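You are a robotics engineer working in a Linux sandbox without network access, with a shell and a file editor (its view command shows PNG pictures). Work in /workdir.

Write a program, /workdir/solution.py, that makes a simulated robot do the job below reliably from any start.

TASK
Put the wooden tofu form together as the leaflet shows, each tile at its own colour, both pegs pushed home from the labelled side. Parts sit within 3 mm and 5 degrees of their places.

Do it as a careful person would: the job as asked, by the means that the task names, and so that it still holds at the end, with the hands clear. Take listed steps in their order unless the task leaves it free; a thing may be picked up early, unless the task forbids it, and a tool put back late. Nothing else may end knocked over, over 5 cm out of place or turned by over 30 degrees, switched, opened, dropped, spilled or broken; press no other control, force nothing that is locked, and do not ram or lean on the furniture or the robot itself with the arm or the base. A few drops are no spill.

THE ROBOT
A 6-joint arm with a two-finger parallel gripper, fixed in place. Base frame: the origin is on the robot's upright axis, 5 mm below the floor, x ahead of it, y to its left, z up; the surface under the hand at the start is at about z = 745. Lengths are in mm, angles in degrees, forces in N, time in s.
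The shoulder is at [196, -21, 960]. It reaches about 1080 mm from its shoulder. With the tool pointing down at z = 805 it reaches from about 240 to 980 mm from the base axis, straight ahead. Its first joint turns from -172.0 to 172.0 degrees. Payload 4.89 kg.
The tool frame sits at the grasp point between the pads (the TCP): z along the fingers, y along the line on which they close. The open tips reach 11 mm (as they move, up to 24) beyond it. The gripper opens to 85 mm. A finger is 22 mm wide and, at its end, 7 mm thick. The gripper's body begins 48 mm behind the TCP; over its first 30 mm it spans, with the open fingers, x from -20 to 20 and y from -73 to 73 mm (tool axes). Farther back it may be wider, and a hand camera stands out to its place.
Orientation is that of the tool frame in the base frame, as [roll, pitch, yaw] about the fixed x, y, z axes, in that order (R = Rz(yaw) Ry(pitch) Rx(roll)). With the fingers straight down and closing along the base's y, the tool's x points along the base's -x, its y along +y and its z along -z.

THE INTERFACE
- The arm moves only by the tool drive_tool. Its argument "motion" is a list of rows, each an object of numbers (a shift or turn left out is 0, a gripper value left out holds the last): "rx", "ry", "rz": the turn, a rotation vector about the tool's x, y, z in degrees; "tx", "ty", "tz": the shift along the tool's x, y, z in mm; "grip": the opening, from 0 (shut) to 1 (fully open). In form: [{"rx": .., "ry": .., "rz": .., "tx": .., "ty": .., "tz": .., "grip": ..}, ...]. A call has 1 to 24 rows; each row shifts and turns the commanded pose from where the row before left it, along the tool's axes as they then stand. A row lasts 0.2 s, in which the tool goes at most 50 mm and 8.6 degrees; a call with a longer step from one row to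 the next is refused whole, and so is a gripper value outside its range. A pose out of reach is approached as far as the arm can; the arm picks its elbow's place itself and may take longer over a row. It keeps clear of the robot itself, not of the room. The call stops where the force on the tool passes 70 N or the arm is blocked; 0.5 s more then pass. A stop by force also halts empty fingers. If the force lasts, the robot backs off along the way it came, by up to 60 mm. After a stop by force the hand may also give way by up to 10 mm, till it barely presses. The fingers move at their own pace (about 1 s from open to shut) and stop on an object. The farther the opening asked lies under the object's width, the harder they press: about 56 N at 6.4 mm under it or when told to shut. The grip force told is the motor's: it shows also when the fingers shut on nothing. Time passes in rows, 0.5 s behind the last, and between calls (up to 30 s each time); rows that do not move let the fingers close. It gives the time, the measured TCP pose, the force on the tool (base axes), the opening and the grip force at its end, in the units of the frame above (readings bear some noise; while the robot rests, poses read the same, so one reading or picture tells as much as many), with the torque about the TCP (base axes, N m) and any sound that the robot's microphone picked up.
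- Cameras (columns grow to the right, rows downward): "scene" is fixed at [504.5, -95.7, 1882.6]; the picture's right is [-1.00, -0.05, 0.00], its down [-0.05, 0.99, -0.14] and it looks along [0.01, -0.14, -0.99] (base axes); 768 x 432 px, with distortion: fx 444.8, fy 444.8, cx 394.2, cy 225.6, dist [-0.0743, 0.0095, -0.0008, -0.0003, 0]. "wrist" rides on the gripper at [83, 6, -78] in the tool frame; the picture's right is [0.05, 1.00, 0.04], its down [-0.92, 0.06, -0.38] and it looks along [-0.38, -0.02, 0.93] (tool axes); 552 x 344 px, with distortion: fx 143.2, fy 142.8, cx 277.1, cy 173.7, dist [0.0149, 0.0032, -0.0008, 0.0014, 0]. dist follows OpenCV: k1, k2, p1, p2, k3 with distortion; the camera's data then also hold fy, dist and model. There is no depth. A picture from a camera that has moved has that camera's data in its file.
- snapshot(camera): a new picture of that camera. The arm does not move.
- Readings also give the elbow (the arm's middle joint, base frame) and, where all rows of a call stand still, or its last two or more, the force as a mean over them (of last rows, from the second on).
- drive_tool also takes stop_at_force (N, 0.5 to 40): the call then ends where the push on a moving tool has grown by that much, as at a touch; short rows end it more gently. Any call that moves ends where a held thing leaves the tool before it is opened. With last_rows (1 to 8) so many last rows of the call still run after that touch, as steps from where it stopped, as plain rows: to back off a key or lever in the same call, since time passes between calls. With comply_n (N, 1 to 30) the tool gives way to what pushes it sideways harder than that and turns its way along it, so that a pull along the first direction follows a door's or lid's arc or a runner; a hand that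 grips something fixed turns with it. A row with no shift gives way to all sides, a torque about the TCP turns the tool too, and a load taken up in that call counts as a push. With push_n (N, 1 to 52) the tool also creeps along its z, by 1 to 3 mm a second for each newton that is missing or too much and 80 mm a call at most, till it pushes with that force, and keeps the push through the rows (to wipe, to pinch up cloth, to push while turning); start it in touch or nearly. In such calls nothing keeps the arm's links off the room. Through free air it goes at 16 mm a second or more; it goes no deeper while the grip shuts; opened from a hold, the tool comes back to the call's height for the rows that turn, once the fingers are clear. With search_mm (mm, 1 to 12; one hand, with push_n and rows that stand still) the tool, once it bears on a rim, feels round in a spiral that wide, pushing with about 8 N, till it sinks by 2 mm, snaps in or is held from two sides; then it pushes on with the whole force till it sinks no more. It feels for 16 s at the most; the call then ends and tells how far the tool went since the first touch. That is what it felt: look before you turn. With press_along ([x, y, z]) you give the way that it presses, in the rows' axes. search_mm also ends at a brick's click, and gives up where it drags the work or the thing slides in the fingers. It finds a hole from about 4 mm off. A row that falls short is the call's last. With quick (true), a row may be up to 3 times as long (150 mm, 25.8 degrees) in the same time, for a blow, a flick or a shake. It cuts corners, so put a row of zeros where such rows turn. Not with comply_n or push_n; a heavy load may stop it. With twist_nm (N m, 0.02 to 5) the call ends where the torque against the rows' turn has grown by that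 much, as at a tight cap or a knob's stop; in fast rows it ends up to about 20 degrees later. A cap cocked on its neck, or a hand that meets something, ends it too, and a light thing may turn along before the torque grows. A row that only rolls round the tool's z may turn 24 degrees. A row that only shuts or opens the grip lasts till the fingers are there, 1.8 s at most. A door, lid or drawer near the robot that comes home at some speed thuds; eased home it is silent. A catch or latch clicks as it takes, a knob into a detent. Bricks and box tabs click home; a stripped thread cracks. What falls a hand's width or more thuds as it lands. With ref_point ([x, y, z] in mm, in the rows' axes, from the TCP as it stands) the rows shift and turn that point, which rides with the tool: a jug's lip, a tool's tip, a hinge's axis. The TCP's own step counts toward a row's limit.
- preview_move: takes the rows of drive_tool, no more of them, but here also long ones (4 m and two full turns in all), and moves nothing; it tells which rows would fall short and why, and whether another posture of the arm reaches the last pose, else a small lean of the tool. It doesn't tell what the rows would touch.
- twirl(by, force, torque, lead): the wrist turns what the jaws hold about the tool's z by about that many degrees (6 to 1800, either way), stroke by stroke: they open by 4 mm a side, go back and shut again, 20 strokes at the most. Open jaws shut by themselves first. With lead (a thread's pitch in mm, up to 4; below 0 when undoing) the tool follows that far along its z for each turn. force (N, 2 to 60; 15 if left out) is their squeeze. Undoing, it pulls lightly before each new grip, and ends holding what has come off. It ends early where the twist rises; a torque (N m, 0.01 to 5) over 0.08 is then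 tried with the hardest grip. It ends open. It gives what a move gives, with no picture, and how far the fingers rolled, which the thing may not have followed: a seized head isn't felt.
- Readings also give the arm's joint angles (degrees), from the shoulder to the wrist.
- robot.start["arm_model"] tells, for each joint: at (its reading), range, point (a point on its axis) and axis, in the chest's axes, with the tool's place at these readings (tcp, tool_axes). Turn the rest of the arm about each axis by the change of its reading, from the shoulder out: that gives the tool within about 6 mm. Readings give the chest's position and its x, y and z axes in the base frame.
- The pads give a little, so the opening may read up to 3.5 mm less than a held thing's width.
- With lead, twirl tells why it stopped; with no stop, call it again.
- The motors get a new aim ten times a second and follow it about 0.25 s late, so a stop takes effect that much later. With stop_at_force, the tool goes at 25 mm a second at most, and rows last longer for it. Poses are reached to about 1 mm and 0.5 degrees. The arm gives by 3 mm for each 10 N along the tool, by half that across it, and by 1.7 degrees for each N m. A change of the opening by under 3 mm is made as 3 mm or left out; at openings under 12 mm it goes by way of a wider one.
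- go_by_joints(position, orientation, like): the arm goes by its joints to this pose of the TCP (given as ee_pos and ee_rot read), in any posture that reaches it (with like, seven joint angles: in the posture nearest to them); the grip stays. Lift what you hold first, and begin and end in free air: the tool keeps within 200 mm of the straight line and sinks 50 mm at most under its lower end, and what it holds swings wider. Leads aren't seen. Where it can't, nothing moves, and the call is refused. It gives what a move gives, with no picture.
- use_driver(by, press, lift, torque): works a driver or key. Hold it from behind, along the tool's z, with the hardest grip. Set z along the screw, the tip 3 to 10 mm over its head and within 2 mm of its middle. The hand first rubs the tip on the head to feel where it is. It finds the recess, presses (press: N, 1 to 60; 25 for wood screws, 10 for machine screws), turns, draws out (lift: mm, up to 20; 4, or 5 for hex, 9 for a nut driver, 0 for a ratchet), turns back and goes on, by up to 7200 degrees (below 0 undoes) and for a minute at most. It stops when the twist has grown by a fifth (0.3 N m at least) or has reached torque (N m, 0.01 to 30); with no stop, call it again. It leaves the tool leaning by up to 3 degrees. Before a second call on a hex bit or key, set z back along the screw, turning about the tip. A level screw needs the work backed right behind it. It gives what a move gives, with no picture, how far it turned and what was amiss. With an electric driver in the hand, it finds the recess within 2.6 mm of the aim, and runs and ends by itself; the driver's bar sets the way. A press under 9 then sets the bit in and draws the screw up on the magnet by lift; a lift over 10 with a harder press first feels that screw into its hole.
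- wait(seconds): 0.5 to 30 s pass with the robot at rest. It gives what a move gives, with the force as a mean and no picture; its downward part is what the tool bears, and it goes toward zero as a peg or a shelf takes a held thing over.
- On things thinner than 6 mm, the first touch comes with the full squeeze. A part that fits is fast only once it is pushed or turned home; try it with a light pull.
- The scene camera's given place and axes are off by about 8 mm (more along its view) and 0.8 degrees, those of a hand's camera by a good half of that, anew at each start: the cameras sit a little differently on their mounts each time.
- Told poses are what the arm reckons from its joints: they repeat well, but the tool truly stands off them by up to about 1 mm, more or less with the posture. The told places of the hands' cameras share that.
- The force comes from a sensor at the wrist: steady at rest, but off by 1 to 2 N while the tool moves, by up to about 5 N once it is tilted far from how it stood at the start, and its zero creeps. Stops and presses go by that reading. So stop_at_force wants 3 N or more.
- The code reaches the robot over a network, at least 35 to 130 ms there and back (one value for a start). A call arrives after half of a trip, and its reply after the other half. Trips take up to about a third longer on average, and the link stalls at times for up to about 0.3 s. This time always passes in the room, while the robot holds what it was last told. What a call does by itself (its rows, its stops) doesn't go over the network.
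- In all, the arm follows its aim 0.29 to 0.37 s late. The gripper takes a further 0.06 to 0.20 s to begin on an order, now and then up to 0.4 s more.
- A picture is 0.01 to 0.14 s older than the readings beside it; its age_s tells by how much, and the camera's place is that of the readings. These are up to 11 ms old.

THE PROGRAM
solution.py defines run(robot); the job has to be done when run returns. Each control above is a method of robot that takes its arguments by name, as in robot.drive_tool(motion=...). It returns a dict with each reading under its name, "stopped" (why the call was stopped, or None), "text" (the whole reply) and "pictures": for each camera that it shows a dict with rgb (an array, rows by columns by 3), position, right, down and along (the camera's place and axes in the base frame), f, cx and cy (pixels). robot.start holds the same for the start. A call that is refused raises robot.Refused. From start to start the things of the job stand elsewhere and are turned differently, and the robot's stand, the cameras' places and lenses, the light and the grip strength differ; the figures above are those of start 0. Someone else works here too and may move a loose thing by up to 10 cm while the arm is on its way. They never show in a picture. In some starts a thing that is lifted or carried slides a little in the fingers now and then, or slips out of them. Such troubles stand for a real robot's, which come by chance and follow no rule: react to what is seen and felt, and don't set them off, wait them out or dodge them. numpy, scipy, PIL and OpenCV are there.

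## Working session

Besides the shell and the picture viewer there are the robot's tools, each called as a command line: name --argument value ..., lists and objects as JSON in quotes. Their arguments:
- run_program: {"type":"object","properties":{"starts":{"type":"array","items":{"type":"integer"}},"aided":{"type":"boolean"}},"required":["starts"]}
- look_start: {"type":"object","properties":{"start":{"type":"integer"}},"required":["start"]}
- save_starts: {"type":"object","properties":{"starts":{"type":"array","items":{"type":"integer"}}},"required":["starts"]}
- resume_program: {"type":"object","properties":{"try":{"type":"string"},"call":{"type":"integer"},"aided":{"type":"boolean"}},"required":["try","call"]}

Start 0 reads:
clock: 0.0
ee_pos: [125.9, -448.8, 1023.8]
ee_rot: [-179.9, 0.0, -179.9]
contact_force: [0.0, 0.0, 0.0]
ft_torque: [0.0, 0.0, 0.0]
finger_gap: 85.1
finger_force: 0.1
joint angles: [-98.9, -5.6, 0.0, 113.0, 107.5, 89.9, -98.9]
elbow: [72.8, 39.9, 1383.0]
chest position: [0.0, 0.0, 960.0]
chest axes: [[1.0, 0.0, 0.0], [0.0, 1.0, 0.0], [0.0, 0.0, 1.0]]
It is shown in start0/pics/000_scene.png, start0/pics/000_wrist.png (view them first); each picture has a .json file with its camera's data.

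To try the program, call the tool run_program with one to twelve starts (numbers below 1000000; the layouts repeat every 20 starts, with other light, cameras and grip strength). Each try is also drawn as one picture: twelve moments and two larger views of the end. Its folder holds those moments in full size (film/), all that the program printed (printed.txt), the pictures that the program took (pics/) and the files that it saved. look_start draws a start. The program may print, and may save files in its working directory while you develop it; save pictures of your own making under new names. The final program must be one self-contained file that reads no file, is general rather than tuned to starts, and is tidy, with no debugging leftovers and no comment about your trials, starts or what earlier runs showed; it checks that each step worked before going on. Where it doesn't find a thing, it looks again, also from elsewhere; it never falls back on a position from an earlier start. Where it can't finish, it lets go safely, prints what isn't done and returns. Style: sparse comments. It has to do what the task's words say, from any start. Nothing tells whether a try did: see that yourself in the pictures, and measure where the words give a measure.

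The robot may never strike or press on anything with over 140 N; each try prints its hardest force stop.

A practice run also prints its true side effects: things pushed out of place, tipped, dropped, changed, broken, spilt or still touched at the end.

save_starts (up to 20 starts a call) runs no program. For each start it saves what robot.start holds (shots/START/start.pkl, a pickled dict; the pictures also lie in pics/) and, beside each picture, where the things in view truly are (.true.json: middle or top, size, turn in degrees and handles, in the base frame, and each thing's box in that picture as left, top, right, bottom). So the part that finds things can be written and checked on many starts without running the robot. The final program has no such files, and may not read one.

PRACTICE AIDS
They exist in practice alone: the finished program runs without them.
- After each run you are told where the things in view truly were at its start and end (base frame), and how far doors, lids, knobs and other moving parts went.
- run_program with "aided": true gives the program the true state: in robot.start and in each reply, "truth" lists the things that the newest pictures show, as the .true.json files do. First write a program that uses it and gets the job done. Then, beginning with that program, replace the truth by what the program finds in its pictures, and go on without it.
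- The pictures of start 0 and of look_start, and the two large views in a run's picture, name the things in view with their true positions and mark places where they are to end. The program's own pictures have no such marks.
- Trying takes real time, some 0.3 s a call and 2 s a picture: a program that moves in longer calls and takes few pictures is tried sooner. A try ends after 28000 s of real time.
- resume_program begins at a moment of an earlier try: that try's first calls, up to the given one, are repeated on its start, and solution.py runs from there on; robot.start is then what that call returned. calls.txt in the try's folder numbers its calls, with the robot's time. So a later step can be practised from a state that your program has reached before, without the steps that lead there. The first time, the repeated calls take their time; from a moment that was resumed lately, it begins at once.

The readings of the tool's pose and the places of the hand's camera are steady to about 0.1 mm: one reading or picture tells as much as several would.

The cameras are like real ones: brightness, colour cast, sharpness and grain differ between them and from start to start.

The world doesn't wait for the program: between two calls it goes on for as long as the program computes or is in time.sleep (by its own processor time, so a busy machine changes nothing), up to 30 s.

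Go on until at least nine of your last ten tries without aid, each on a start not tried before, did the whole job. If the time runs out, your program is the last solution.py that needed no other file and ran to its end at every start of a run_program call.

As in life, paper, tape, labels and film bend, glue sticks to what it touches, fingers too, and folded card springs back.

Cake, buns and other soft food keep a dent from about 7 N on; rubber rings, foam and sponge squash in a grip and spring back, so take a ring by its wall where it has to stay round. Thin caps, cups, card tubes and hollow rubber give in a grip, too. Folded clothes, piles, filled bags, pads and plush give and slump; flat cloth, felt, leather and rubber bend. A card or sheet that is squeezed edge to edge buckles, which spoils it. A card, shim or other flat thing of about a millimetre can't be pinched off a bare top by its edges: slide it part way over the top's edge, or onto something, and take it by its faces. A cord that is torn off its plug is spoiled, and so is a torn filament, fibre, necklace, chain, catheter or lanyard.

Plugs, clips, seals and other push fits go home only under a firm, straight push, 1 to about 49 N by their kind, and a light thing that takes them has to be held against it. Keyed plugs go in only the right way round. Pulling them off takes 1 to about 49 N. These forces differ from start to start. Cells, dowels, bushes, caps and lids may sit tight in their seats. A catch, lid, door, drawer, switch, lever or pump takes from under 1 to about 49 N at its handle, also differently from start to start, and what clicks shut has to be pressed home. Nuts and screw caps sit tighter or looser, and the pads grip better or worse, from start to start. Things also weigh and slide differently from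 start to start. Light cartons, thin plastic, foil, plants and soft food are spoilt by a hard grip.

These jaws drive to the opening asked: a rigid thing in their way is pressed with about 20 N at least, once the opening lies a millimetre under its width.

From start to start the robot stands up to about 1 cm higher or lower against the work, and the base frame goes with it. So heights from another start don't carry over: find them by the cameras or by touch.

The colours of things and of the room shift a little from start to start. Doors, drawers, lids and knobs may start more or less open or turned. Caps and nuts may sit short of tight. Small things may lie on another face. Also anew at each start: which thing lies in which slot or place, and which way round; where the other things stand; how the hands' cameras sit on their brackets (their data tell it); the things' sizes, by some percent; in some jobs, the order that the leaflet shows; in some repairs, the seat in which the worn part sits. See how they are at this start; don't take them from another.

```bash
cd /workdir; ls -laR . | head -50; cat start0/pics/*.json; nproc; free -g; python3 -c "import cv2, scipy, numpy; print(cv2.__version__, scipy.__version__, numpy.__version__)"
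```

```text
.:
total 16
drwxr-xr-x  4 agent agent 4096 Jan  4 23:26 .
drwxr-xr-x 22 root  root  4096 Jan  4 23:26 ..
drwxr-xr-x  2 agent agent 4096 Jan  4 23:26 pics
drwxr-xr-x  3 agent agent 4096 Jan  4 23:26 start0

./pics:
total 8
drwxr-xr-x 2 agent agent 4096 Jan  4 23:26 .
drwxr-xr-x 4 agent agent 4096 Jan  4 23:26 ..

./start0:
total 12
drwxr-xr-x 3 agent agent 4096 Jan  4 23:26 .
drwxr-xr-x 4 agent agent 4096 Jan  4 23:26 ..
drwxr-xr-x 2 agent agent 4096 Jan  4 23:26 pics

./start0/pics:
total 840
drwxr-xr-x 2 agent agent   4096 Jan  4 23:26 .
drwxr-xr-x 3 agent agent   4096 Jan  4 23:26 ..
-rw-r--r-- 1 agent agent    277 Jan  1  1970 000_scene.json
-rw-r--r-- 1 agent agent 543510 Jan  1  1970 000_scene.png
-rw-r--r-- 1 agent agent    274 Jan  1  1970 000_wrist.json
-rw-r--r-- 1 agent agent 294940 Jan  1  1970 000_wrist.png
{"position": [504.5, -95.7, 1882.6], "right": [-0.9989, -0.0468, 0.0], "down": [-0.0463, 0.9885, -0.1442], "along": [0.0068, -0.1441, -0.9895], "f": 444.8, "cx": 394.2, "cy": 225.6, "fy": 444.8, "dist": [-0.0743, 0.0095, -0.0008, -0.0003, 0], "model": "radial", "age_s": 0.018}{"position": [43.7, -443.3, 1103.0], "right": [-0.0492, 0.998, -0.039], "down": [0.9248, 0.0603, 0.3758], "along": [0.3773, -0.0176, -0.9259], "f": 143.2, "cx": 277.1, "cy": 173.7, "fy": 142.8, "dist": [0.0149, 0.0032, -0.0008, 0.0014, 0], "model": "radial", "age_s": 0.017}2
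               total        used        free      shared  buff/cache   available
Mem:               3           0           3           0           0           3
Swap:              0           0           0
4.12.0 1.16.1 2.3.5
```

View /workdir/start0/pics/000_scene.png

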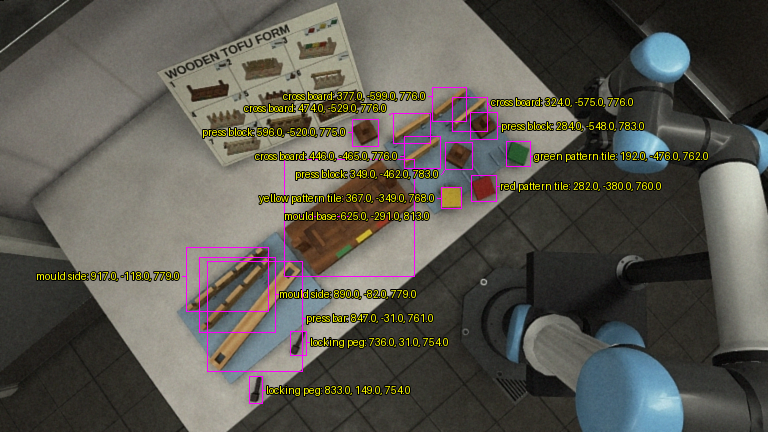

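View /workdir/start0/pics/000_wrist.png

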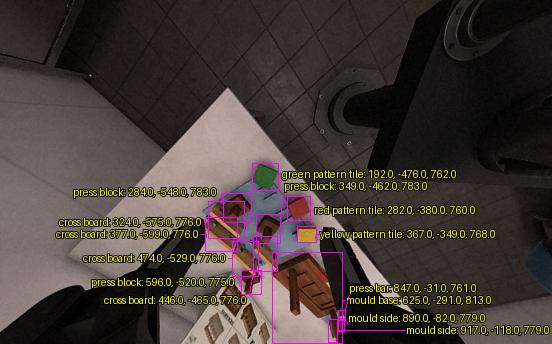

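save_starts --starts '[0,1,2,3,4,5,6,7,8,9,10,11,12,13,14,15,16,17,18,19]'

```text
shots/0: start.pkl, pics/000_scene.true.json, pics/000_wrist.true.json
shots/1: start.pkl, pics/000_scene.true.json, pics/000_wrist.true.json
shots/2: start.pkl, pics/000_scene.true.json, pics/000_wrist.true.json
shots/3: start.pkl, pics/000_scene.true.json, pics/000_wrist.true.json
shots/4: start.pkl, pics/000_scene.true.json, pics/000_wrist.true.json
shots/5: start.pkl, pics/000_scene.true.json, pics/000_wrist.true.json
shots/6: start.pkl, pics/000_scene.true.json, pics/000_wrist.true.json
shots/7: start.pkl, pics/000_scene.true.json, pics/000_wrist.true.json
shots/8: start.pkl, pics/000_scene.true.json, pics/000_wrist.true.json
shots/9: start.pkl, pics/000_scene.true.json, pics/000_wrist.true.json
shots/10: start.pkl, pics/000_scene.true.json, pics/000_wrist.true.json
shots/11: start.pkl, pics/000_scene.true.json, pics/000_wrist.true.json
shots/12: start.pkl, pics/000_scene.true.json, pics/000_wrist.true.json
shots/13: start.pkl, pics/000_scene.true.json, pics/000_wrist.true.json
shots/14: start.pkl, pics/000_scene.true.json, pics/000_wrist.true.json
shots/15: start.pkl, pics/000_scene.true.json, pics/000_wrist.true.json
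shots/16: start.pkl, pics/000_scene.true.json, pics/000_wrist.true.json
shots/17: start.pkl, pics/000_scene.true.json, pics/000_wrist.true.json
shots/18: start.pkl, pics/000_scene.true.json, pics/000_wrist.true.json
shots/19: start.pkl, pics/000_scene.true.json, pics/000_wrist.true.json
```

look_start --start 1

```text
clock: 0.0
ee_pos: [558.4, -48.9, 1077.9]
ee_rot: [-180.0, 0.0, 180.0]
contact_force: [0.0, 0.0, 0.0]
ft_torque: [0.0, 0.0, 0.0]
finger_gap: 85.1
finger_force: 0.0
joint angles: [-21.1, -0.5, 0.0, 100.1, 99.6, 90.0, -21.1]
elbow: [59.0, 7.9, 1385.0]
chest position: [0.0, 0.0, 960.1]
chest axes: [[1.0, 0.0003, 0.0], [-0.0003, 1.0, 0.0], [0.0, 0.0, 1.0]]
pictures: runs/002_start1/pics/000_scene.png, runs/002_start1/pics/000_wrist.png
```

```bash
cd /workdir; ls -R shots/0; cat shots/0/pics/000_scene.true.json; echo; python3 -c "
import pickle
d=pickle.load(open('shots/0/start.pkl','rb'))
for k,v in d.items():
    if k!='pictures': print(k,v)
for k,v in d['pictures'].items():
    print(k,{a:(b if a!='rgb' else b.shape) for a,b in v.items()})
"
```

```text
shots/0:
pics
start.pkl

shots/0/pics:
000_scene.json
000_scene.png
000_scene.true.json
000_wrist.json
000_wrist.png
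000_wrist.true.json
{"time_s": 0.0, "things": [{"name": "mould base", "centre": [625.0, -291.0, 813.0], "size": [305.0, 147.0, 137.0], "yaw": -141.0, "tilt": 0, "foot_top_z": [745.0, 881.0], "box": [284, 159, 414, 276]}, {"name": "mould side", "centre": [917.0, -118.0, 779.0], "size": [231.0, 11.0, 53.0], "yaw": 42.0, "tilt": 0, "foot_top_z": [753.0, 806.0], "box": [186, 247, 268, 311]}, {"name": "mould side", "centre": [890.0, -82.0, 779.0], "size": [231.0, 11.0, 53.0], "yaw": 50.0, "tilt": 0, "foot_top_z": [753.0, 806.0], "box": [199, 257, 275, 332]}, {"name": "green pattern tile", "centre": [192.0, -476.0, 762.0], "size": [51.0, 51.0, 13.0], "yaw": 160.0, "tilt": 14, "foot_top_z": [747.0, 777.0], "box": [506, 141, 530, 166]}, {"name": "press block", "centre": [596.0, -520.0, 775.0], "size": [51.0, 51.0, 61.0], "yaw": 121.0, "tilt": 0, "foot_top_z": [745.0, 805.0], "box": [352, 119, 378, 146]}, {"name": "yellow pattern tile", "centre": [367.0, -349.0, 768.0], "size": [51.0, 51.0, 13.0], "yaw": -87.0, "tilt": 0, "foot_top_z": [761.0, 774.0], "box": [441, 187, 461, 208]}, {"name": "press block", "centre": [349.0, -462.0, 783.0], "size": [51.0, 51.0, 61.0], "yaw": 152.0, "tilt": 0, "foot_top_z": [753.0, 814.0], "box": [445, 142, 472, 169]}, {"name": "red pattern tile", "centre": [282.0, -380.0, 760.0], "size": [51.0, 51.0, 13.0], "yaw": -154.0, "tilt": 19, "foot_top_z": [744.0, 775.0], "box": [471, 175, 496, 201]}, {"name": "press block", "centre": [284.0, -548.0, 783.0], "size": [51.0, 51.0, 61.0], "yaw": -144.0, "tilt": 0, "foot_top_z": [753.0, 814.0], "box": [470, 112, 497, 139]}, {"name": "cross board", "centre": [474.0, -529.0, 776.0], "size": [105.0, 11.0, 46.0], "yaw": 36.0, "tilt": 0, "foot_top_z": [753.0, 799.0], "box": [393, 113, 430, 143]}, {"name": "cross board",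 "centre": [446.0, -465.0, 776.0], "size": [105.0, 11.0, 46.0], "yaw": 38.0, "tilt": 0, "foot_top_z": [753.0, 799.0], "box": [404, 136, 440, 168]}, {"name": "cross board", "centre": [377.0, -599.0, 776.0], "size": [105.0, 11.0, 46.0], "yaw": 42.0, "tilt": 0, "foot_top_z": [753.0, 799.0], "box": [432, 87, 466, 121]}, {"name": "cross board", "centre": [324.0, -575.0, 776.0], "size": [105.0, 11.0, 46.0], "yaw": 42.0, "tilt": 0, "foot_top_z": [753.0, 799.0], "box": [452, 97, 487, 131]}, {"name": "press bar", "centre": [847.0, -31.0, 761.0], "size": [315.0, 38.0, 17.0], "yaw": 54.0, "tilt": 0, "foot_top_z": [753.0, 770.0], "box": [207, 261, 302, 371]}, {"name": "locking peg", "centre": [833.0, 149.0, 754.0], "size": [17.0, 59.0, 19.0], "yaw": 172.0, "tilt": 0, "foot_top_z": [745.0, 764.0], "box": [249, 376, 262, 403]}, {"name": "locking peg", "centre": [736.0, 31.0, 754.0], "size": [17.0, 59.0, 19.0], "yaw": 157.0, "tilt": 0, "foot_top_z": [745.0, 764.0], "box": [290, 331, 306, 355]}]}
stopped None
text clock: 0.0
ee_pos: [125.9, -448.8, 1023.8]
ee_rot: [-179.9, 0.0, -179.9]
contact_force: [0.0, 0.0, 0.0]
ft_torque: [0.0, 0.0, 0.0]
finger_gap: 85.1
finger_force: 0.1
joint angles: [-98.9, -5.6, 0.0, 113.0, 107.5, 89.9, -98.9]
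elbow: [72.8, 39.9, 1383.0]
chest position: [0.0, 0.0, 960.0]
chest axes: [[1.0, 0.0, 0.0], [0.0, 1.0, 0.0], [0.0, 0.0, 1.0]]
clock 0.0
ee_pos [125.9, -448.8, 1023.8]
ee_rot [-179.9, 0.0, -179.9]
contact_force [0.0, 0.0, 0.0]
ft_torque [0.0, 0.0, 0.0]
finger_gap 85.1
finger_force 0.1
joint angles [-98.9, -5.6, 0.0, 113.0, 107.5, 89.9, -98.9]
elbow [72.8, 39.9, 1383.0]
chest position [0.0, 0.0, 960.0]
chest axes [[1.0, 0.0, 0.0], [0.0, 1.0, 0.0], [0.0, 0.0, 1.0]]
arm_model {'at': [-98.88, -5.56, 0.0, 112.98, 107.49, 89.94, -98.94], 'range': [[-170.0, 170.0], [-95.0, 112.0], [0.0, 0.0], [2.0, 164.0], [-66.0, 273.0], [-170.0, 170.0], [-175.0, 175.0]], 'point': [[60.0, 0.0, 0.0], [196.3, -21.3, 0.0], [196.3, -21.3, 0.0], [73.3, 39.6, 423.0], [15.5, -330.0, 305.6], [141.0, -349.6, 305.6], [125.6, -448.5, 205.7]], 'axis': [[0.0, 0.0, 1.0], [0.988, -0.1544, 0.0], [0.0, 0.0, 0.0], [0.988, -0.1544, 0.0], [-0.988, 0.1544, 0.0], [0.1544, 0.988, -0.0011], [0.0008, -0.0012, -1.0]], 'slides': [False, False, False, False, False, False, False], 'tcp': [125.8, -448.7, 63.7], 'tool_axes': [[-1.0, -0.001, -0.0008], [-0.001, 1.0, -0.0012], [0.0008, -0.0012, -1.0]]}
scene {'position': array([ 504.5,  -95.7, 1882.6]), 'right': array([-0.9989, -0.0468,  0.    ]), 'down': array([-0.0463,  0.9885, -0.1442]), 'along': array([ 0.0068, -0.1441, -0.9895]), 'f': 444.8, 'cx': 394.2, 'cy': 225.6, 'fy': 444.8, 'dist': array([-0.0743,  0.0095, -0.0008, -0.0003,  0.    ]), 'model': 'radial', 'age_s': 0.018, 'rgb': (432, 768, 3)}
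wrist {'position': array([  43.7, -443.3, 1103. ]), 'right': array([-0.0492,  0.998 , -0.039 ]), 'down': array([0.9248, 0.0603, 0.3758]), 'along': array([ 0.3773, -0.0176, -0.9259]), 'f': 143.2, 'cx': 277.1, 'cy': 173.7, 'fy': 142.8, 'dist': array([ 0.0149,  0.0032, -0.0008,  0.0014,  0.    ]), 'model': 'radial', 'age_s': 0.017, 'rgb': (344, 552, 3)}
```

View /workdir/runs/002_start1/pics/000_scene.png

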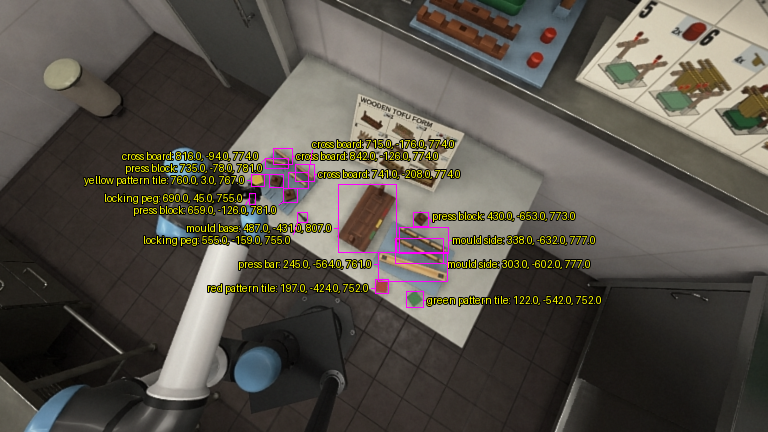

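```bash
cd /workdir; mkdir -p tmp; python3 -c "
import pickle,cv2,numpy as np
ims=[pickle.load(open(f'shots/{i}/start.pkl','rb'))['pictures']['scene']['rgb'][...,::-1].copy() for i in range(20)]
for i,m in enumerate(ims): cv2.putText(m,str(i),(5,25),0,1,(0,255,255),2)
for k in range(0,20,6):
    s=ims[k:k+6]
    while len(s)<6: s.append(np.zeros_like(ims[0]))
    cv2.imwrite(f'tmp/sc{k//6}.png',np.vstack([np.hstack(s[j:j+2]) for j in (0,2,4)]))
m=ims[0][0:180,150:370]
cv2.imwrite('tmp/leaf.png',cv2.resize(m,None,fx=6,fy=6,interpolation=cv2.INTER_CUBIC))
"
```

```text
(no output)
```

View /workdir/tmp/sc0.png

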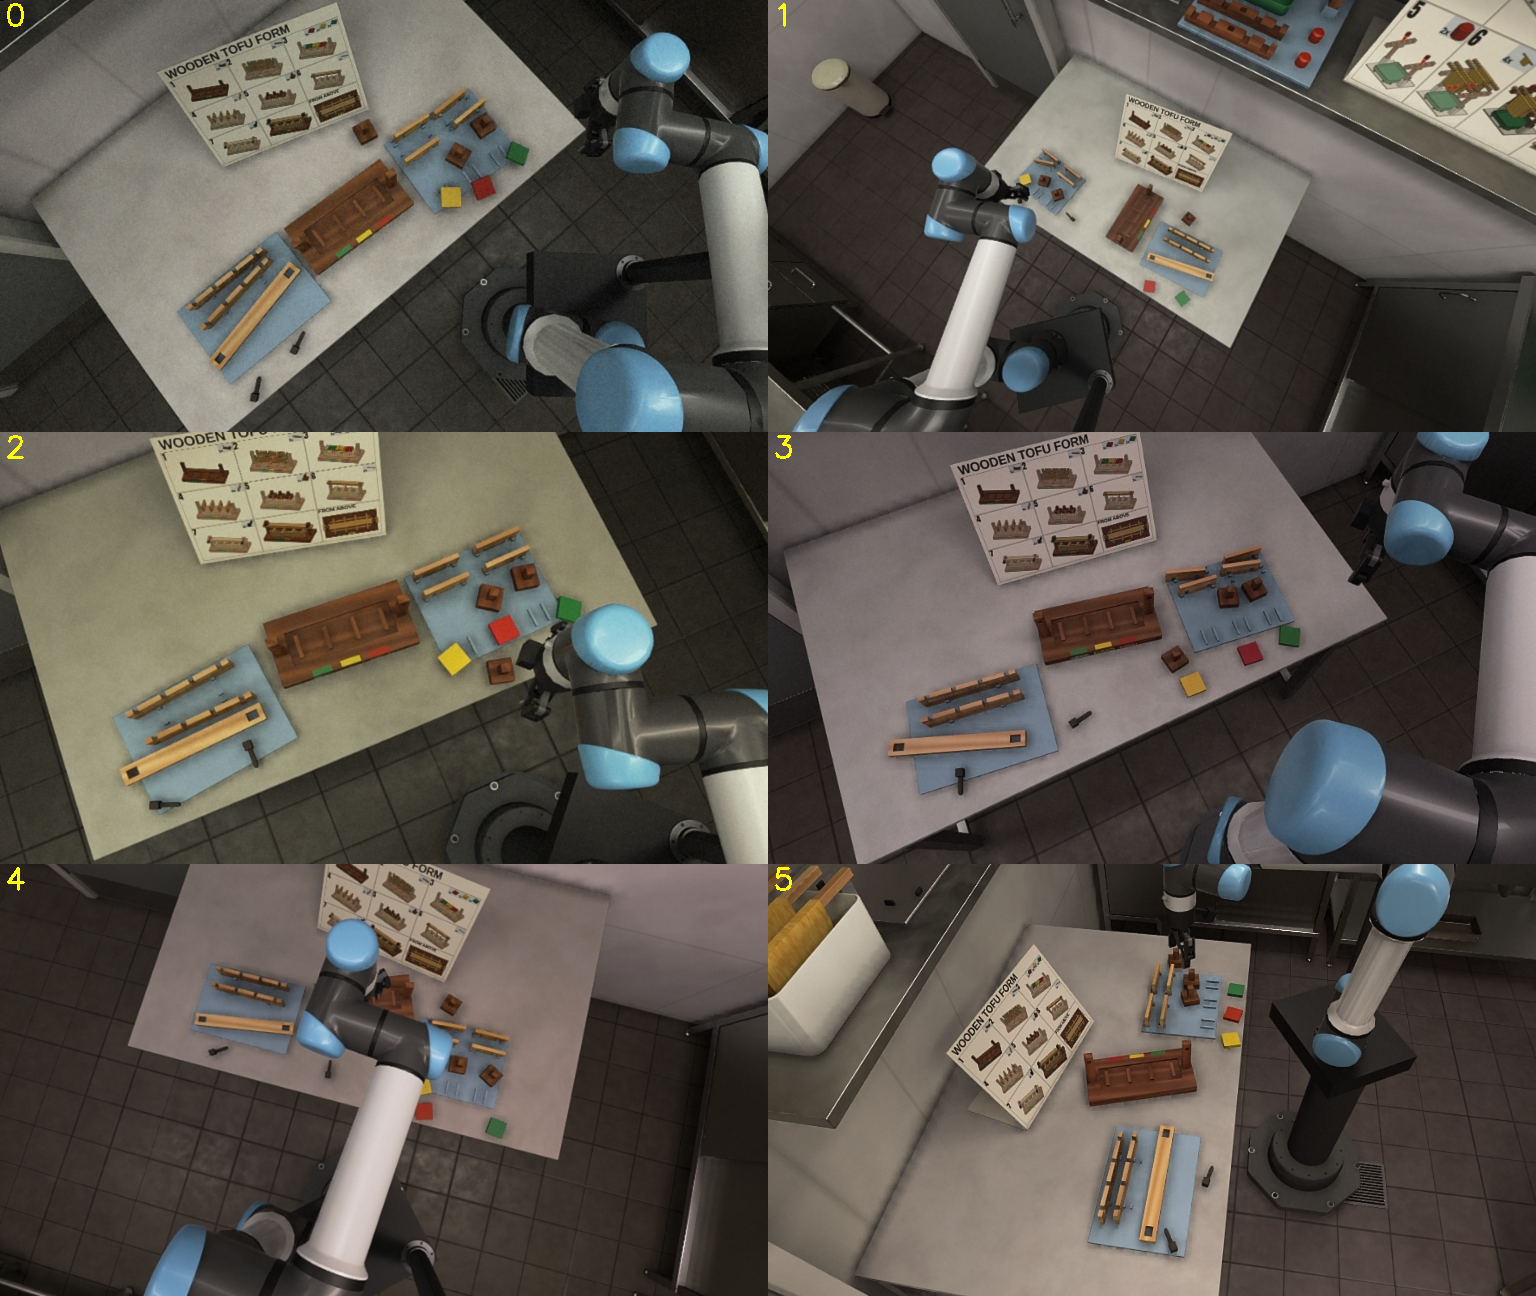

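View /workdir/tmp/sc1.png

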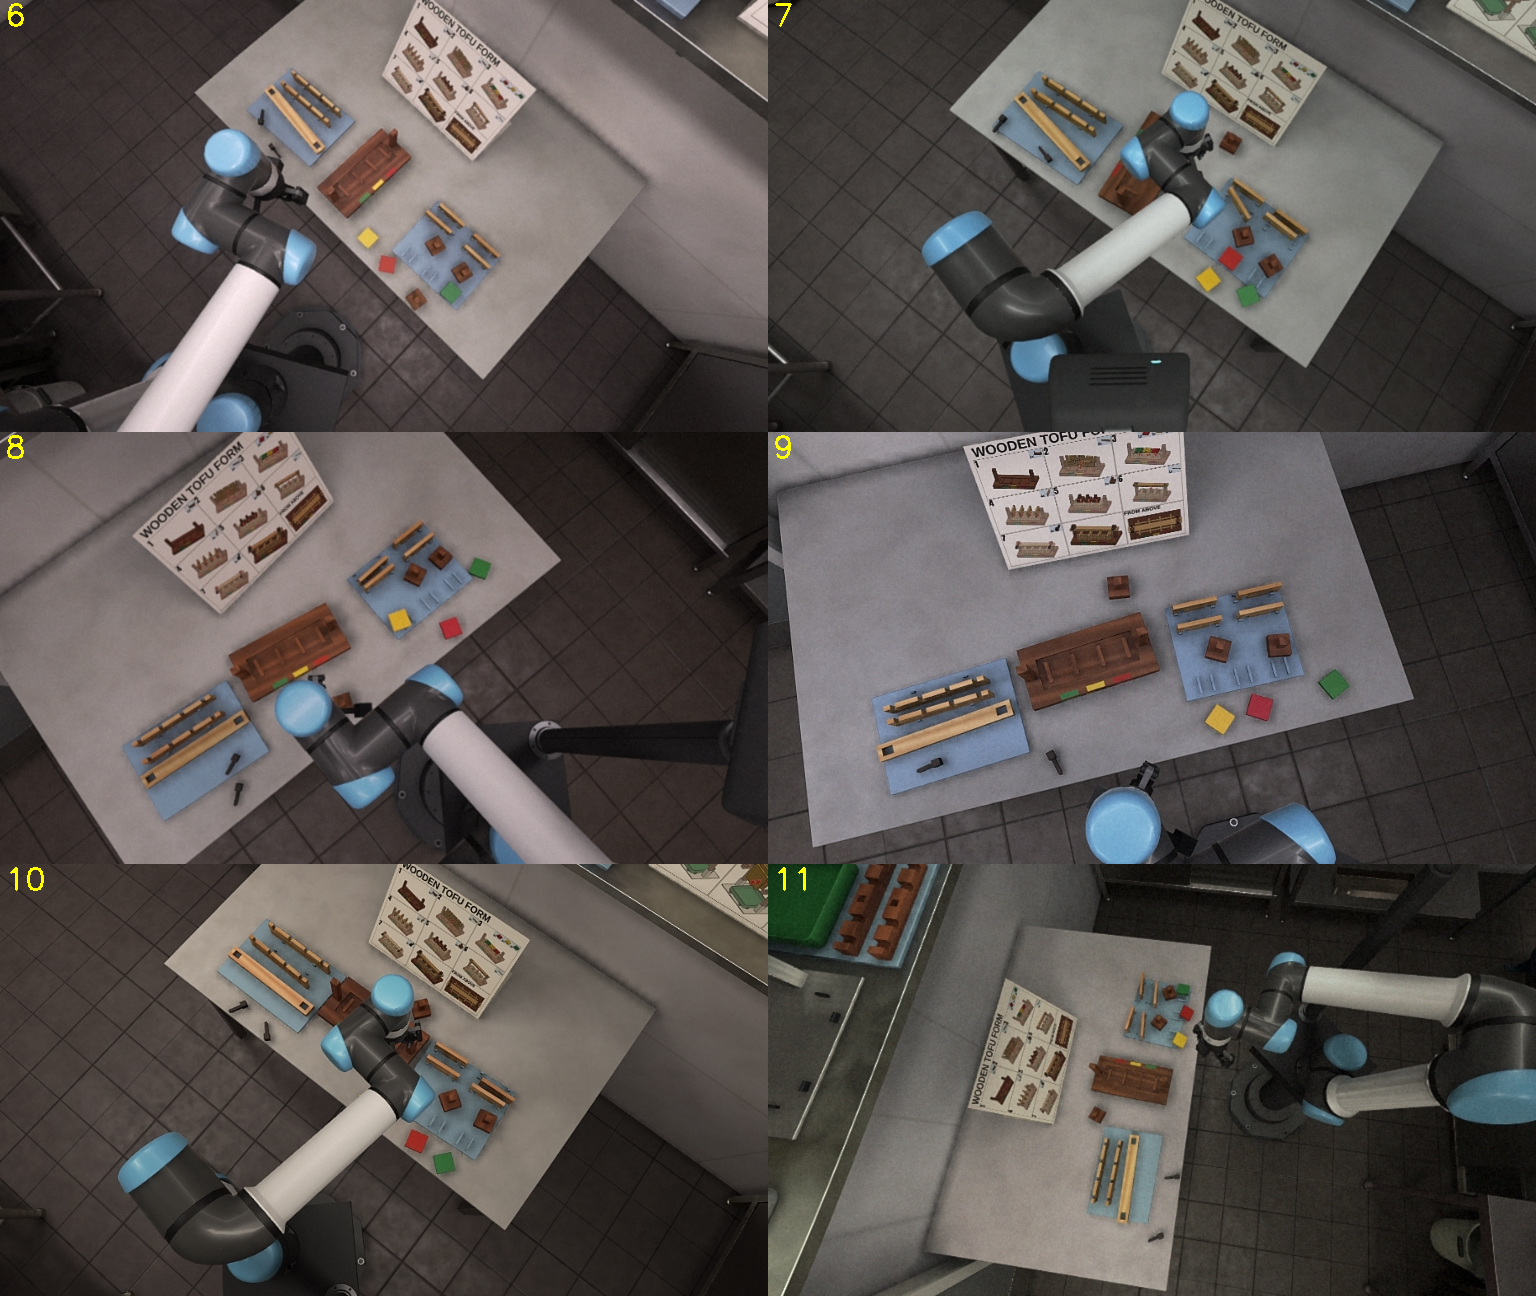

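View /workdir/tmp/sc2.png

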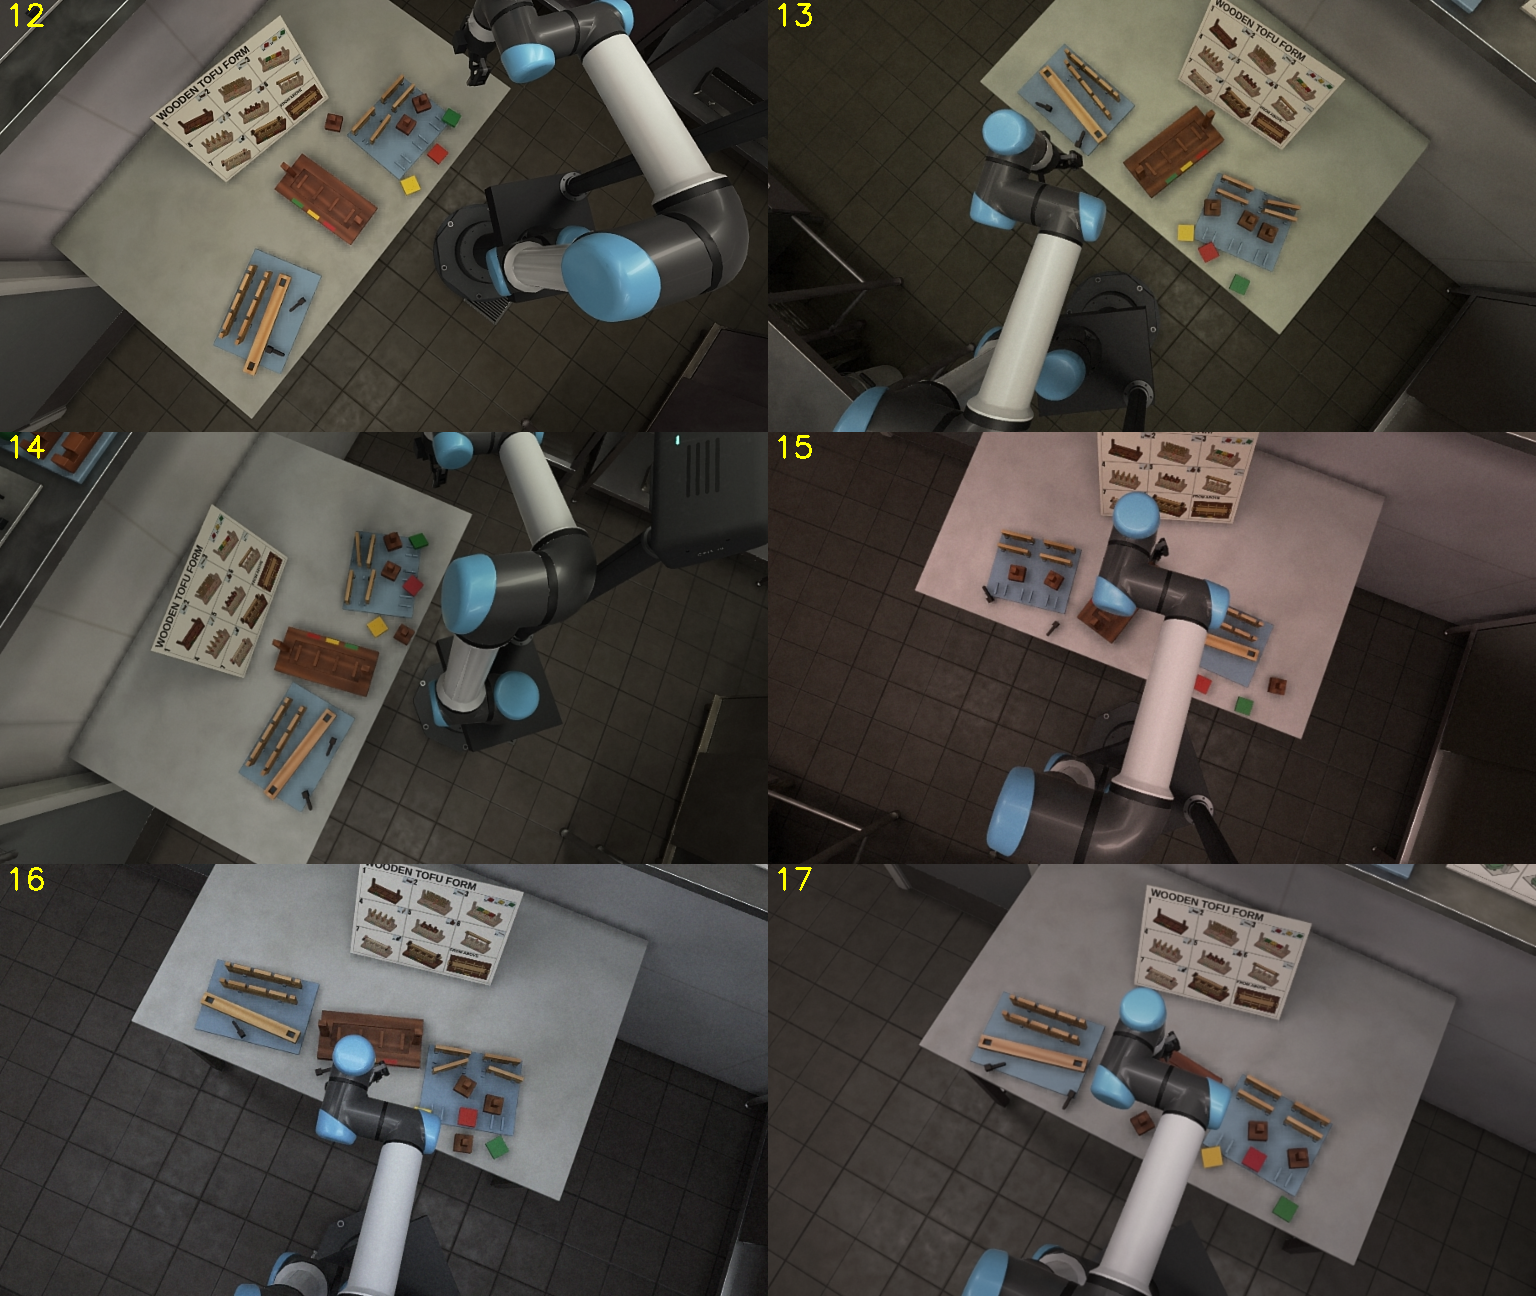

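View /workdir/tmp/leaf.png

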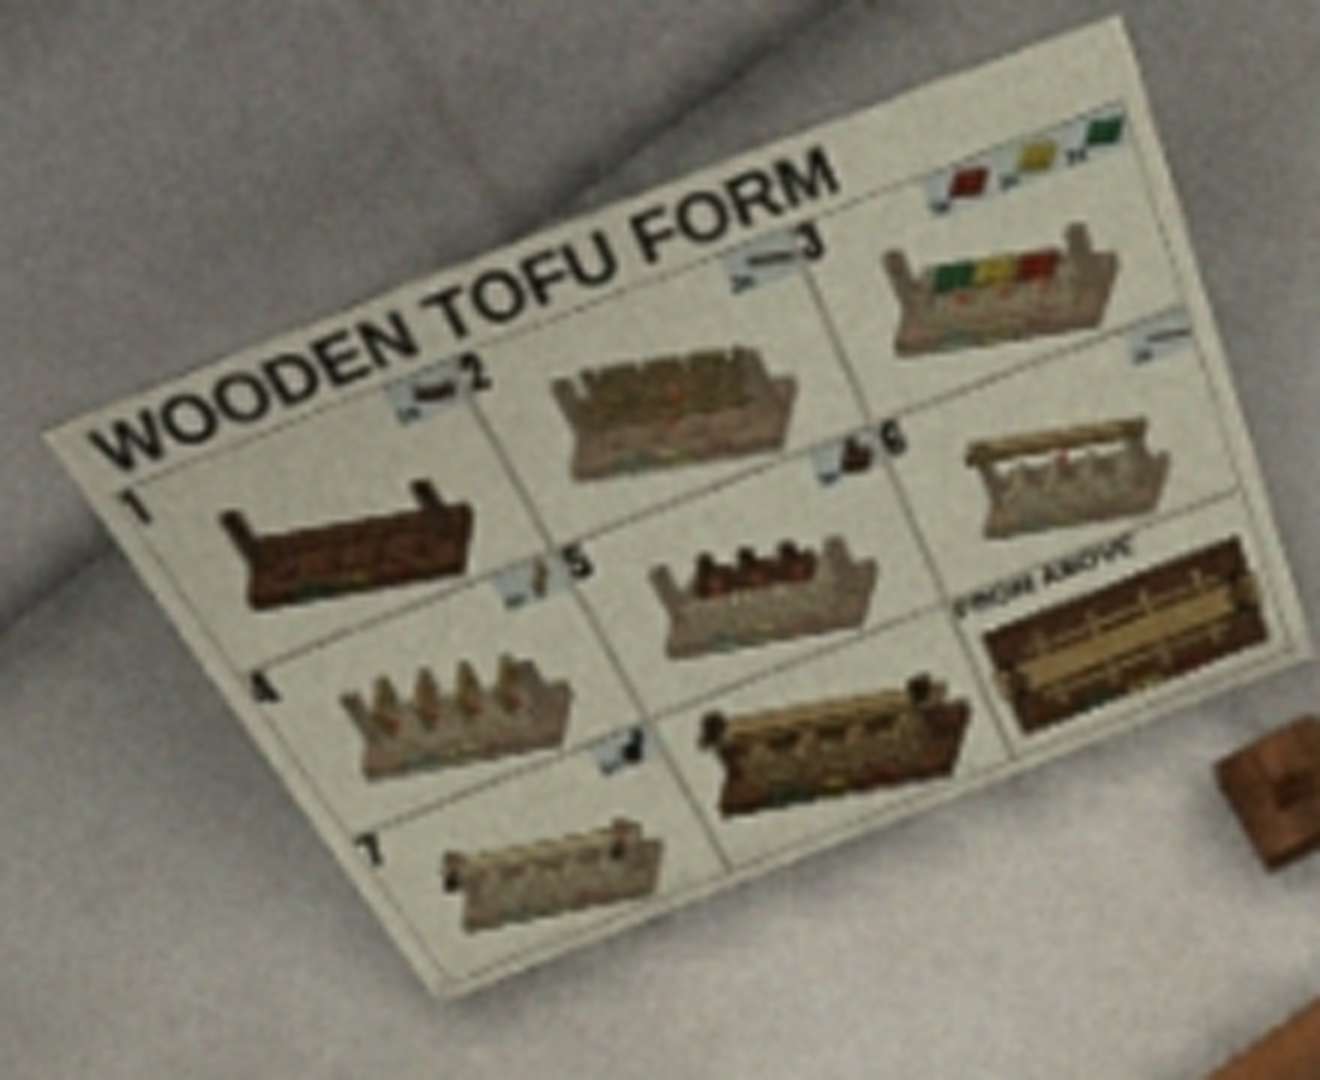

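```bash
cd /workdir; python3 -c "
import pickle,json,numpy as np,collections
S=collections.defaultdict(list)
for i in range(20):
    d=pickle.load(open(f'shots/{i}/start.pkl','rb'))
    T={}
    for c in ('scene','wrist'):
        for t in json.load(open(f'shots/{i}/pics/000_{c}.true.json'))['things']:
            T[(t['name'],tuple(t.get('centre',t.get('top'))))]=t
    s=d['pictures']['scene'];w=d['pictures']['wrist']
    b=[t for t in T.values() if t['name']=='mould base']
    print(i,len(T),d['ee_pos'],d['ee_rot'][2],'cam',s['position'],s['f'],s['rgb'].shape[:2],w['f'],w['rgb'].shape[:2],(w['position']-d['ee_pos']).round(0),[(t['centre'],t['yaw'],t['foot_top_z']) for t in b])
    for t in T.values(): S[t['name']].append((i,t))
for k,v in S.items():
    print(k,collections.Counter(tuple(t['size']) for i,t in v),'tilt',[(i,t['tilt']) for i,t in v if t['tilt']], 'r',min(np.hypot(*t['centre'][:2]) for i,t in v).round(),max(np.hypot(*t['centre'][:2]) for i,t in v).round())
"
```

```text
0 16 [125.9, -448.8, 1023.8] -179.9 cam [ 504.5  -95.7 1882.6] 444.8 (432, 768) 143.2 (344, 552) [-82.   6.  79.] [([625.0, -291.0, 813.0], -141.0, [745.0, 881.0])]
1 16 [558.4, -48.9, 1077.9] 180.0 cam [ 238.8 -376.4 1898.6] 272.1 (432, 768) 246.4 (344, 552) [-77.   2.  80.] [([487.0, -431.0, 807.0], -44.0, [747.0, 867.0])]
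2 16 [360.7, -300.6, 1061.9] 180.0 cam [ 546.2  -94.2 1897.2] 549.3 (432, 768) 173.3 (344, 552) [-78.   6.  84.] [([714.0, -309.0, 805.0], -139.0, [737.0, 873.0])]
3 16 [216.4, -505.7, 1084.1] -180.0 cam [ 355.2   96.6 1826.1] 500.3 (432, 768) 178.9 (344, 552) [-81.  -1.  82.] [([676.0, -311.0, 802.0], -140.0, [739.0, 865.0])]
4 16 [522.7, -311.6, 1076.3] -180.0 cam [ 284.2 -214.8 1890.3] 396.5 (432, 768) 193.9 (344, 552) [-84.   4.  80.] [([605.0, -369.0, 812.0], -112.0, [749.0, 875.0])]
5 16 [461.7, -248.5, 1053.8] -179.9 cam [ 864.   726.9 1927.4] 514.8 (432, 768) 166.3 (344, 552) [-80.  -6.  80.] [([630.0, -126.0, 815.0], -12.0, [747.0, 882.0])]
6 16 [561.1, 26.3, 1023.2] 179.9 cam [ 419.4 -256.3 1825.5] 359.4 (432, 768) 228.0 (344, 552) [-83.  -1.  79.] [([743.0, -113.0, 798.0], -32.0, [736.0, 861.0])]
7 16 [378.4, -462.0, 1010.8] 180.0 cam [  -4.3 -239.6 2185.1] 520.3 (432, 768) 151.3 (344, 552) [-86.  -4.  83.] [([487.0, -411.0, 807.0], 130.0, [738.0, 875.0])]
8 16 [413.0, -251.7, 995.5] 180.0 cam [ 326.3 -200.6 1937.9] 487.3 (432, 768) 150.7 (344, 552) [-81.  -3.  80.] [([505.0, -424.0, 801.0], -154.0, [740.0, 862.0])]
9 16 [451.3, -121.7, 1065.9] -180.0 cam [ 454.6 -181.6 1928.5] 555.6 (432, 768) 181.2 (344, 552) [-77.   2.  80.] [([675.0, -335.0, 806.0], -135.0, [743.0, 869.0])]
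10 16 [498.8, -346.5, 1072.7] -180.0 cam [ 125.8 -269.9 2180.3] 512.2 (432, 768) 182.4 (344, 552) [-81.   3.  81.] [([666.0, -329.0, 815.0], -134.0, [745.0, 884.0])]
11 16 [354.9, -253.4, 999.3] 179.9 cam [ 621.3  -76.1 1886.3] 315.3 (432, 768) 165.9 (344, 552) [-83.   6.  78.] [([576.0, -410.0, 794.0], -51.0, [731.0, 858.0])]
12 16 [244.7, -474.4, 1068.3] -180.0 cam [ 542.   -70.4 1893.2] 379.4 (432, 768) 159.2 (344, 552) [-84.   5.  84.] [([652.0, -271.0, 796.0], 134.0, [731.0, 860.0])]
13 16 [558.3, -48.9, 1055.3] -180.0 cam [ 345.  -276.1 1922.4] 366.9 (432, 768) 144.1 (344, 552) [-81.   6.  84.] [([647.0, -357.0, 801.0], -57.0, [733.0, 869.0])]
14 16 [73.6, -642.3, 1006.5] -180.0 cam [ 378.   -44.6 1896. ] 370.7 (432, 768) 173.4 (344, 552) [-78.  -5.  79.] [([508.0, -253.0, 815.0], -32.0, [749.0, 882.0])]
15 16 [585.2, -198.0, 1068.0] 180.0 cam [ 345.4 -114.4 1965.6] 390.3 (432, 768) 164.5 (344, 552) [-79.   2.  82.] [([594.0, -158.0, 812.0], 125.0, [749.0, 874.0])]
16 16 [510.2, -165.0, 1001.8] 180.0 cam [ 270.5  -97.9 2256. ] 549.6 (432, 768) 224.8 (344, 552) [-75.  -6.  78.] [([666.0, -260.0, 807.0], -117.0, [742.0, 871.0])]
17 16 [476.5, -248.4, 1085.5] 180.0 cam [ 103.9  -87.7 2251.2] 584.2 (432, 768) 153.1 (344, 552) [-75.   3.  80.] [([544.0, -325.0, 802.0], -149.0, [736.0, 867.0])]
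18 16 [624.1, -50.0, 999.1] -180.0 cam [  49.8  -67.  2204.5] 558.3 (432, 768) 160.1 (344, 552) [-81.  -5.  84.] [([653.0, -23.0, 811.0], -26.0, [741.0, 881.0])]
19 16 [23.0, -475.0, 1088.0] 180.0 cam [ 415.8  114.9 1925.5] 425.7 (432, 768) 173.8 (344, 552) [-79.   0.  84.] [([500.0, -267.0, 811.0], 143.0, [745.0, 877.0])]
mould base Counter({(305.0, 147.0, 137.0): 3, (281.0, 136.0, 126.0): 3, (280.0, 135.0, 125.0): 2, (270.0, 130.0, 121.0): 1, (301.0, 145.0, 135.0): 1, (306.0, 148.0, 137.0): 1, (271.0, 131.0, 122.0): 1, (310.0, 150.0, 139.0): 1, (282.0, 136.0, 126.0): 1, (288.0, 139.0, 129.0): 1, (298.0, 144.0, 134.0): 1, (287.0, 139.0, 129.0): 1, (293.0, 141.0, 131.0): 1, (313.0, 151.0, 140.0): 1, (295.0, 142.0, 132.0): 1}) tilt [] r 567.0 778.0
mould side Counter({(231.0, 11.0, 53.0): 6, (213.0, 10.0, 48.0): 6, (212.0, 10.0, 48.0): 4, (204.0, 9.0, 46.0): 2, (228.0, 10.0, 52.0): 2, (232.0, 11.0, 53.0): 2, (206.0, 9.0, 47.0): 2, (235.0, 11.0, 53.0): 2, (214.0, 10.0, 49.0): 2, (219.0, 10.0, 50.0): 2, (226.0, 10.0, 51.0): 2, (218.0, 10.0, 49.0): 2, (222.0, 10.0, 50.0): 2, (237.0, 11.0, 54.0): 2, (224.0, 10.0, 51.0): 2}) tilt [] r 582.0 976.0
green pattern tile Counter({(47.0, 47.0, 12.0): 6, (51.0, 51.0, 13.0): 4, (50.0, 50.0, 12.0): 2, (52.0, 52.0, 13.0): 2, (48.0, 48.0, 12.0): 2, (49.0, 49.0, 12.0): 2, (45.0, 45.0, 11.0): 1, (46.0, 46.0, 11.0): 1}) tilt [(0, 14), (2, 11), (7, 9), (11, 14), (12, 14), (14, 14), (18, 14)] r 408.0 635.0
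press block Counter({(47.0, 47.0, 56.0): 18, (51.0, 51.0, 61.0): 12, (52.0, 52.0, 62.0): 6, (48.0, 48.0, 57.0): 6, (45.0, 45.0, 54.0): 3, (50.0, 50.0, 60.0): 3, (46.0, 46.0, 54.0): 3, (50.0, 50.0, 59.0): 3, (49.0, 49.0, 58.0): 3, (49.0, 49.0, 59.0): 3}) tilt [] r 369.0 863.0
yellow pattern tile Counter({(47.0, 47.0, 12.0): 6, (51.0, 51.0, 13.0): 4, (50.0, 50.0, 12.0): 2, (52.0, 52.0, 13.0): 2, (48.0, 48.0, 12.0): 2, (49.0, 49.0, 12.0): 2, (45.0, 45.0, 11.0): 1, (46.0, 46.0, 11.0): 1}) tilt [(2, 14), (11, 27), (13, 12), (16, 14), (17, 21)] r 364.0 760.0
red pattern tile Counter({(47.0, 47.0, 12.0): 6, (51.0, 51.0, 13.0): 4, (50.0, 50.0, 12.0): 2, (52.0, 52.0, 13.0): 2, (48.0, 48.0, 12.0): 2, (49.0, 49.0, 12.0): 2, (45.0, 45.0, 11.0): 1, (46.0, 46.0, 11.0): 1}) tilt [(0, 19), (11, 29), (13, 16), (14, 10), (18, 16)] r 372.0 594.0
cross board Counter({(105.0, 11.0, 46.0): 16, (97.0, 10.0, 43.0): 16, (96.0, 10.0, 42.0): 8, (99.0, 10.0, 44.0): 8, (93.0, 9.0, 41.0): 4, (104.0, 10.0, 46.0): 4, (94.0, 9.0, 41.0): 4, (107.0, 11.0, 47.0): 4, (103.0, 10.0, 45.0): 4, (101.0, 10.0, 44.0): 4, (108.0, 11.0, 47.0): 4, (102.0, 10.0, 45.0): 4}) tilt [] r 542.0 872.0
press bar Counter({(315.0, 38.0, 17.0): 3, (291.0, 35.0, 16.0): 3, (289.0, 35.0, 15.0): 2, (279.0, 33.0, 15.0): 1, (311.0, 37.0, 17.0): 1, (316.0, 38.0, 17.0): 1, (281.0, 34.0, 15.0): 1, (321.0, 38.0, 17.0): 1, (292.0, 35.0, 16.0): 1, (298.0, 36.0, 16.0): 1, (308.0, 37.0, 16.0): 1, (297.0, 36.0, 16.0): 1, (303.0, 36.0, 16.0): 1, (324.0, 39.0, 17.0): 1, (305.0, 37.0, 16.0): 1}) tilt [] r 528.0 905.0
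locking peg Counter({(17.0, 59.0, 19.0): 8, (16.0, 54.0, 17.0): 6, (15.0, 52.0, 17.0): 4, (15.0, 54.0, 17.0): 4, (17.0, 60.0, 19.0): 4, (16.0, 57.0, 18.0): 4, (17.0, 58.0, 19.0): 2, (16.0, 54.0, 18.0): 2, (16.0, 56.0, 18.0): 2, (16.0, 58.0, 18.0): 2, (16.0, 55.0, 18.0): 2}) tilt [(15, 23), (17, 14)] r 512.0 921.0
```

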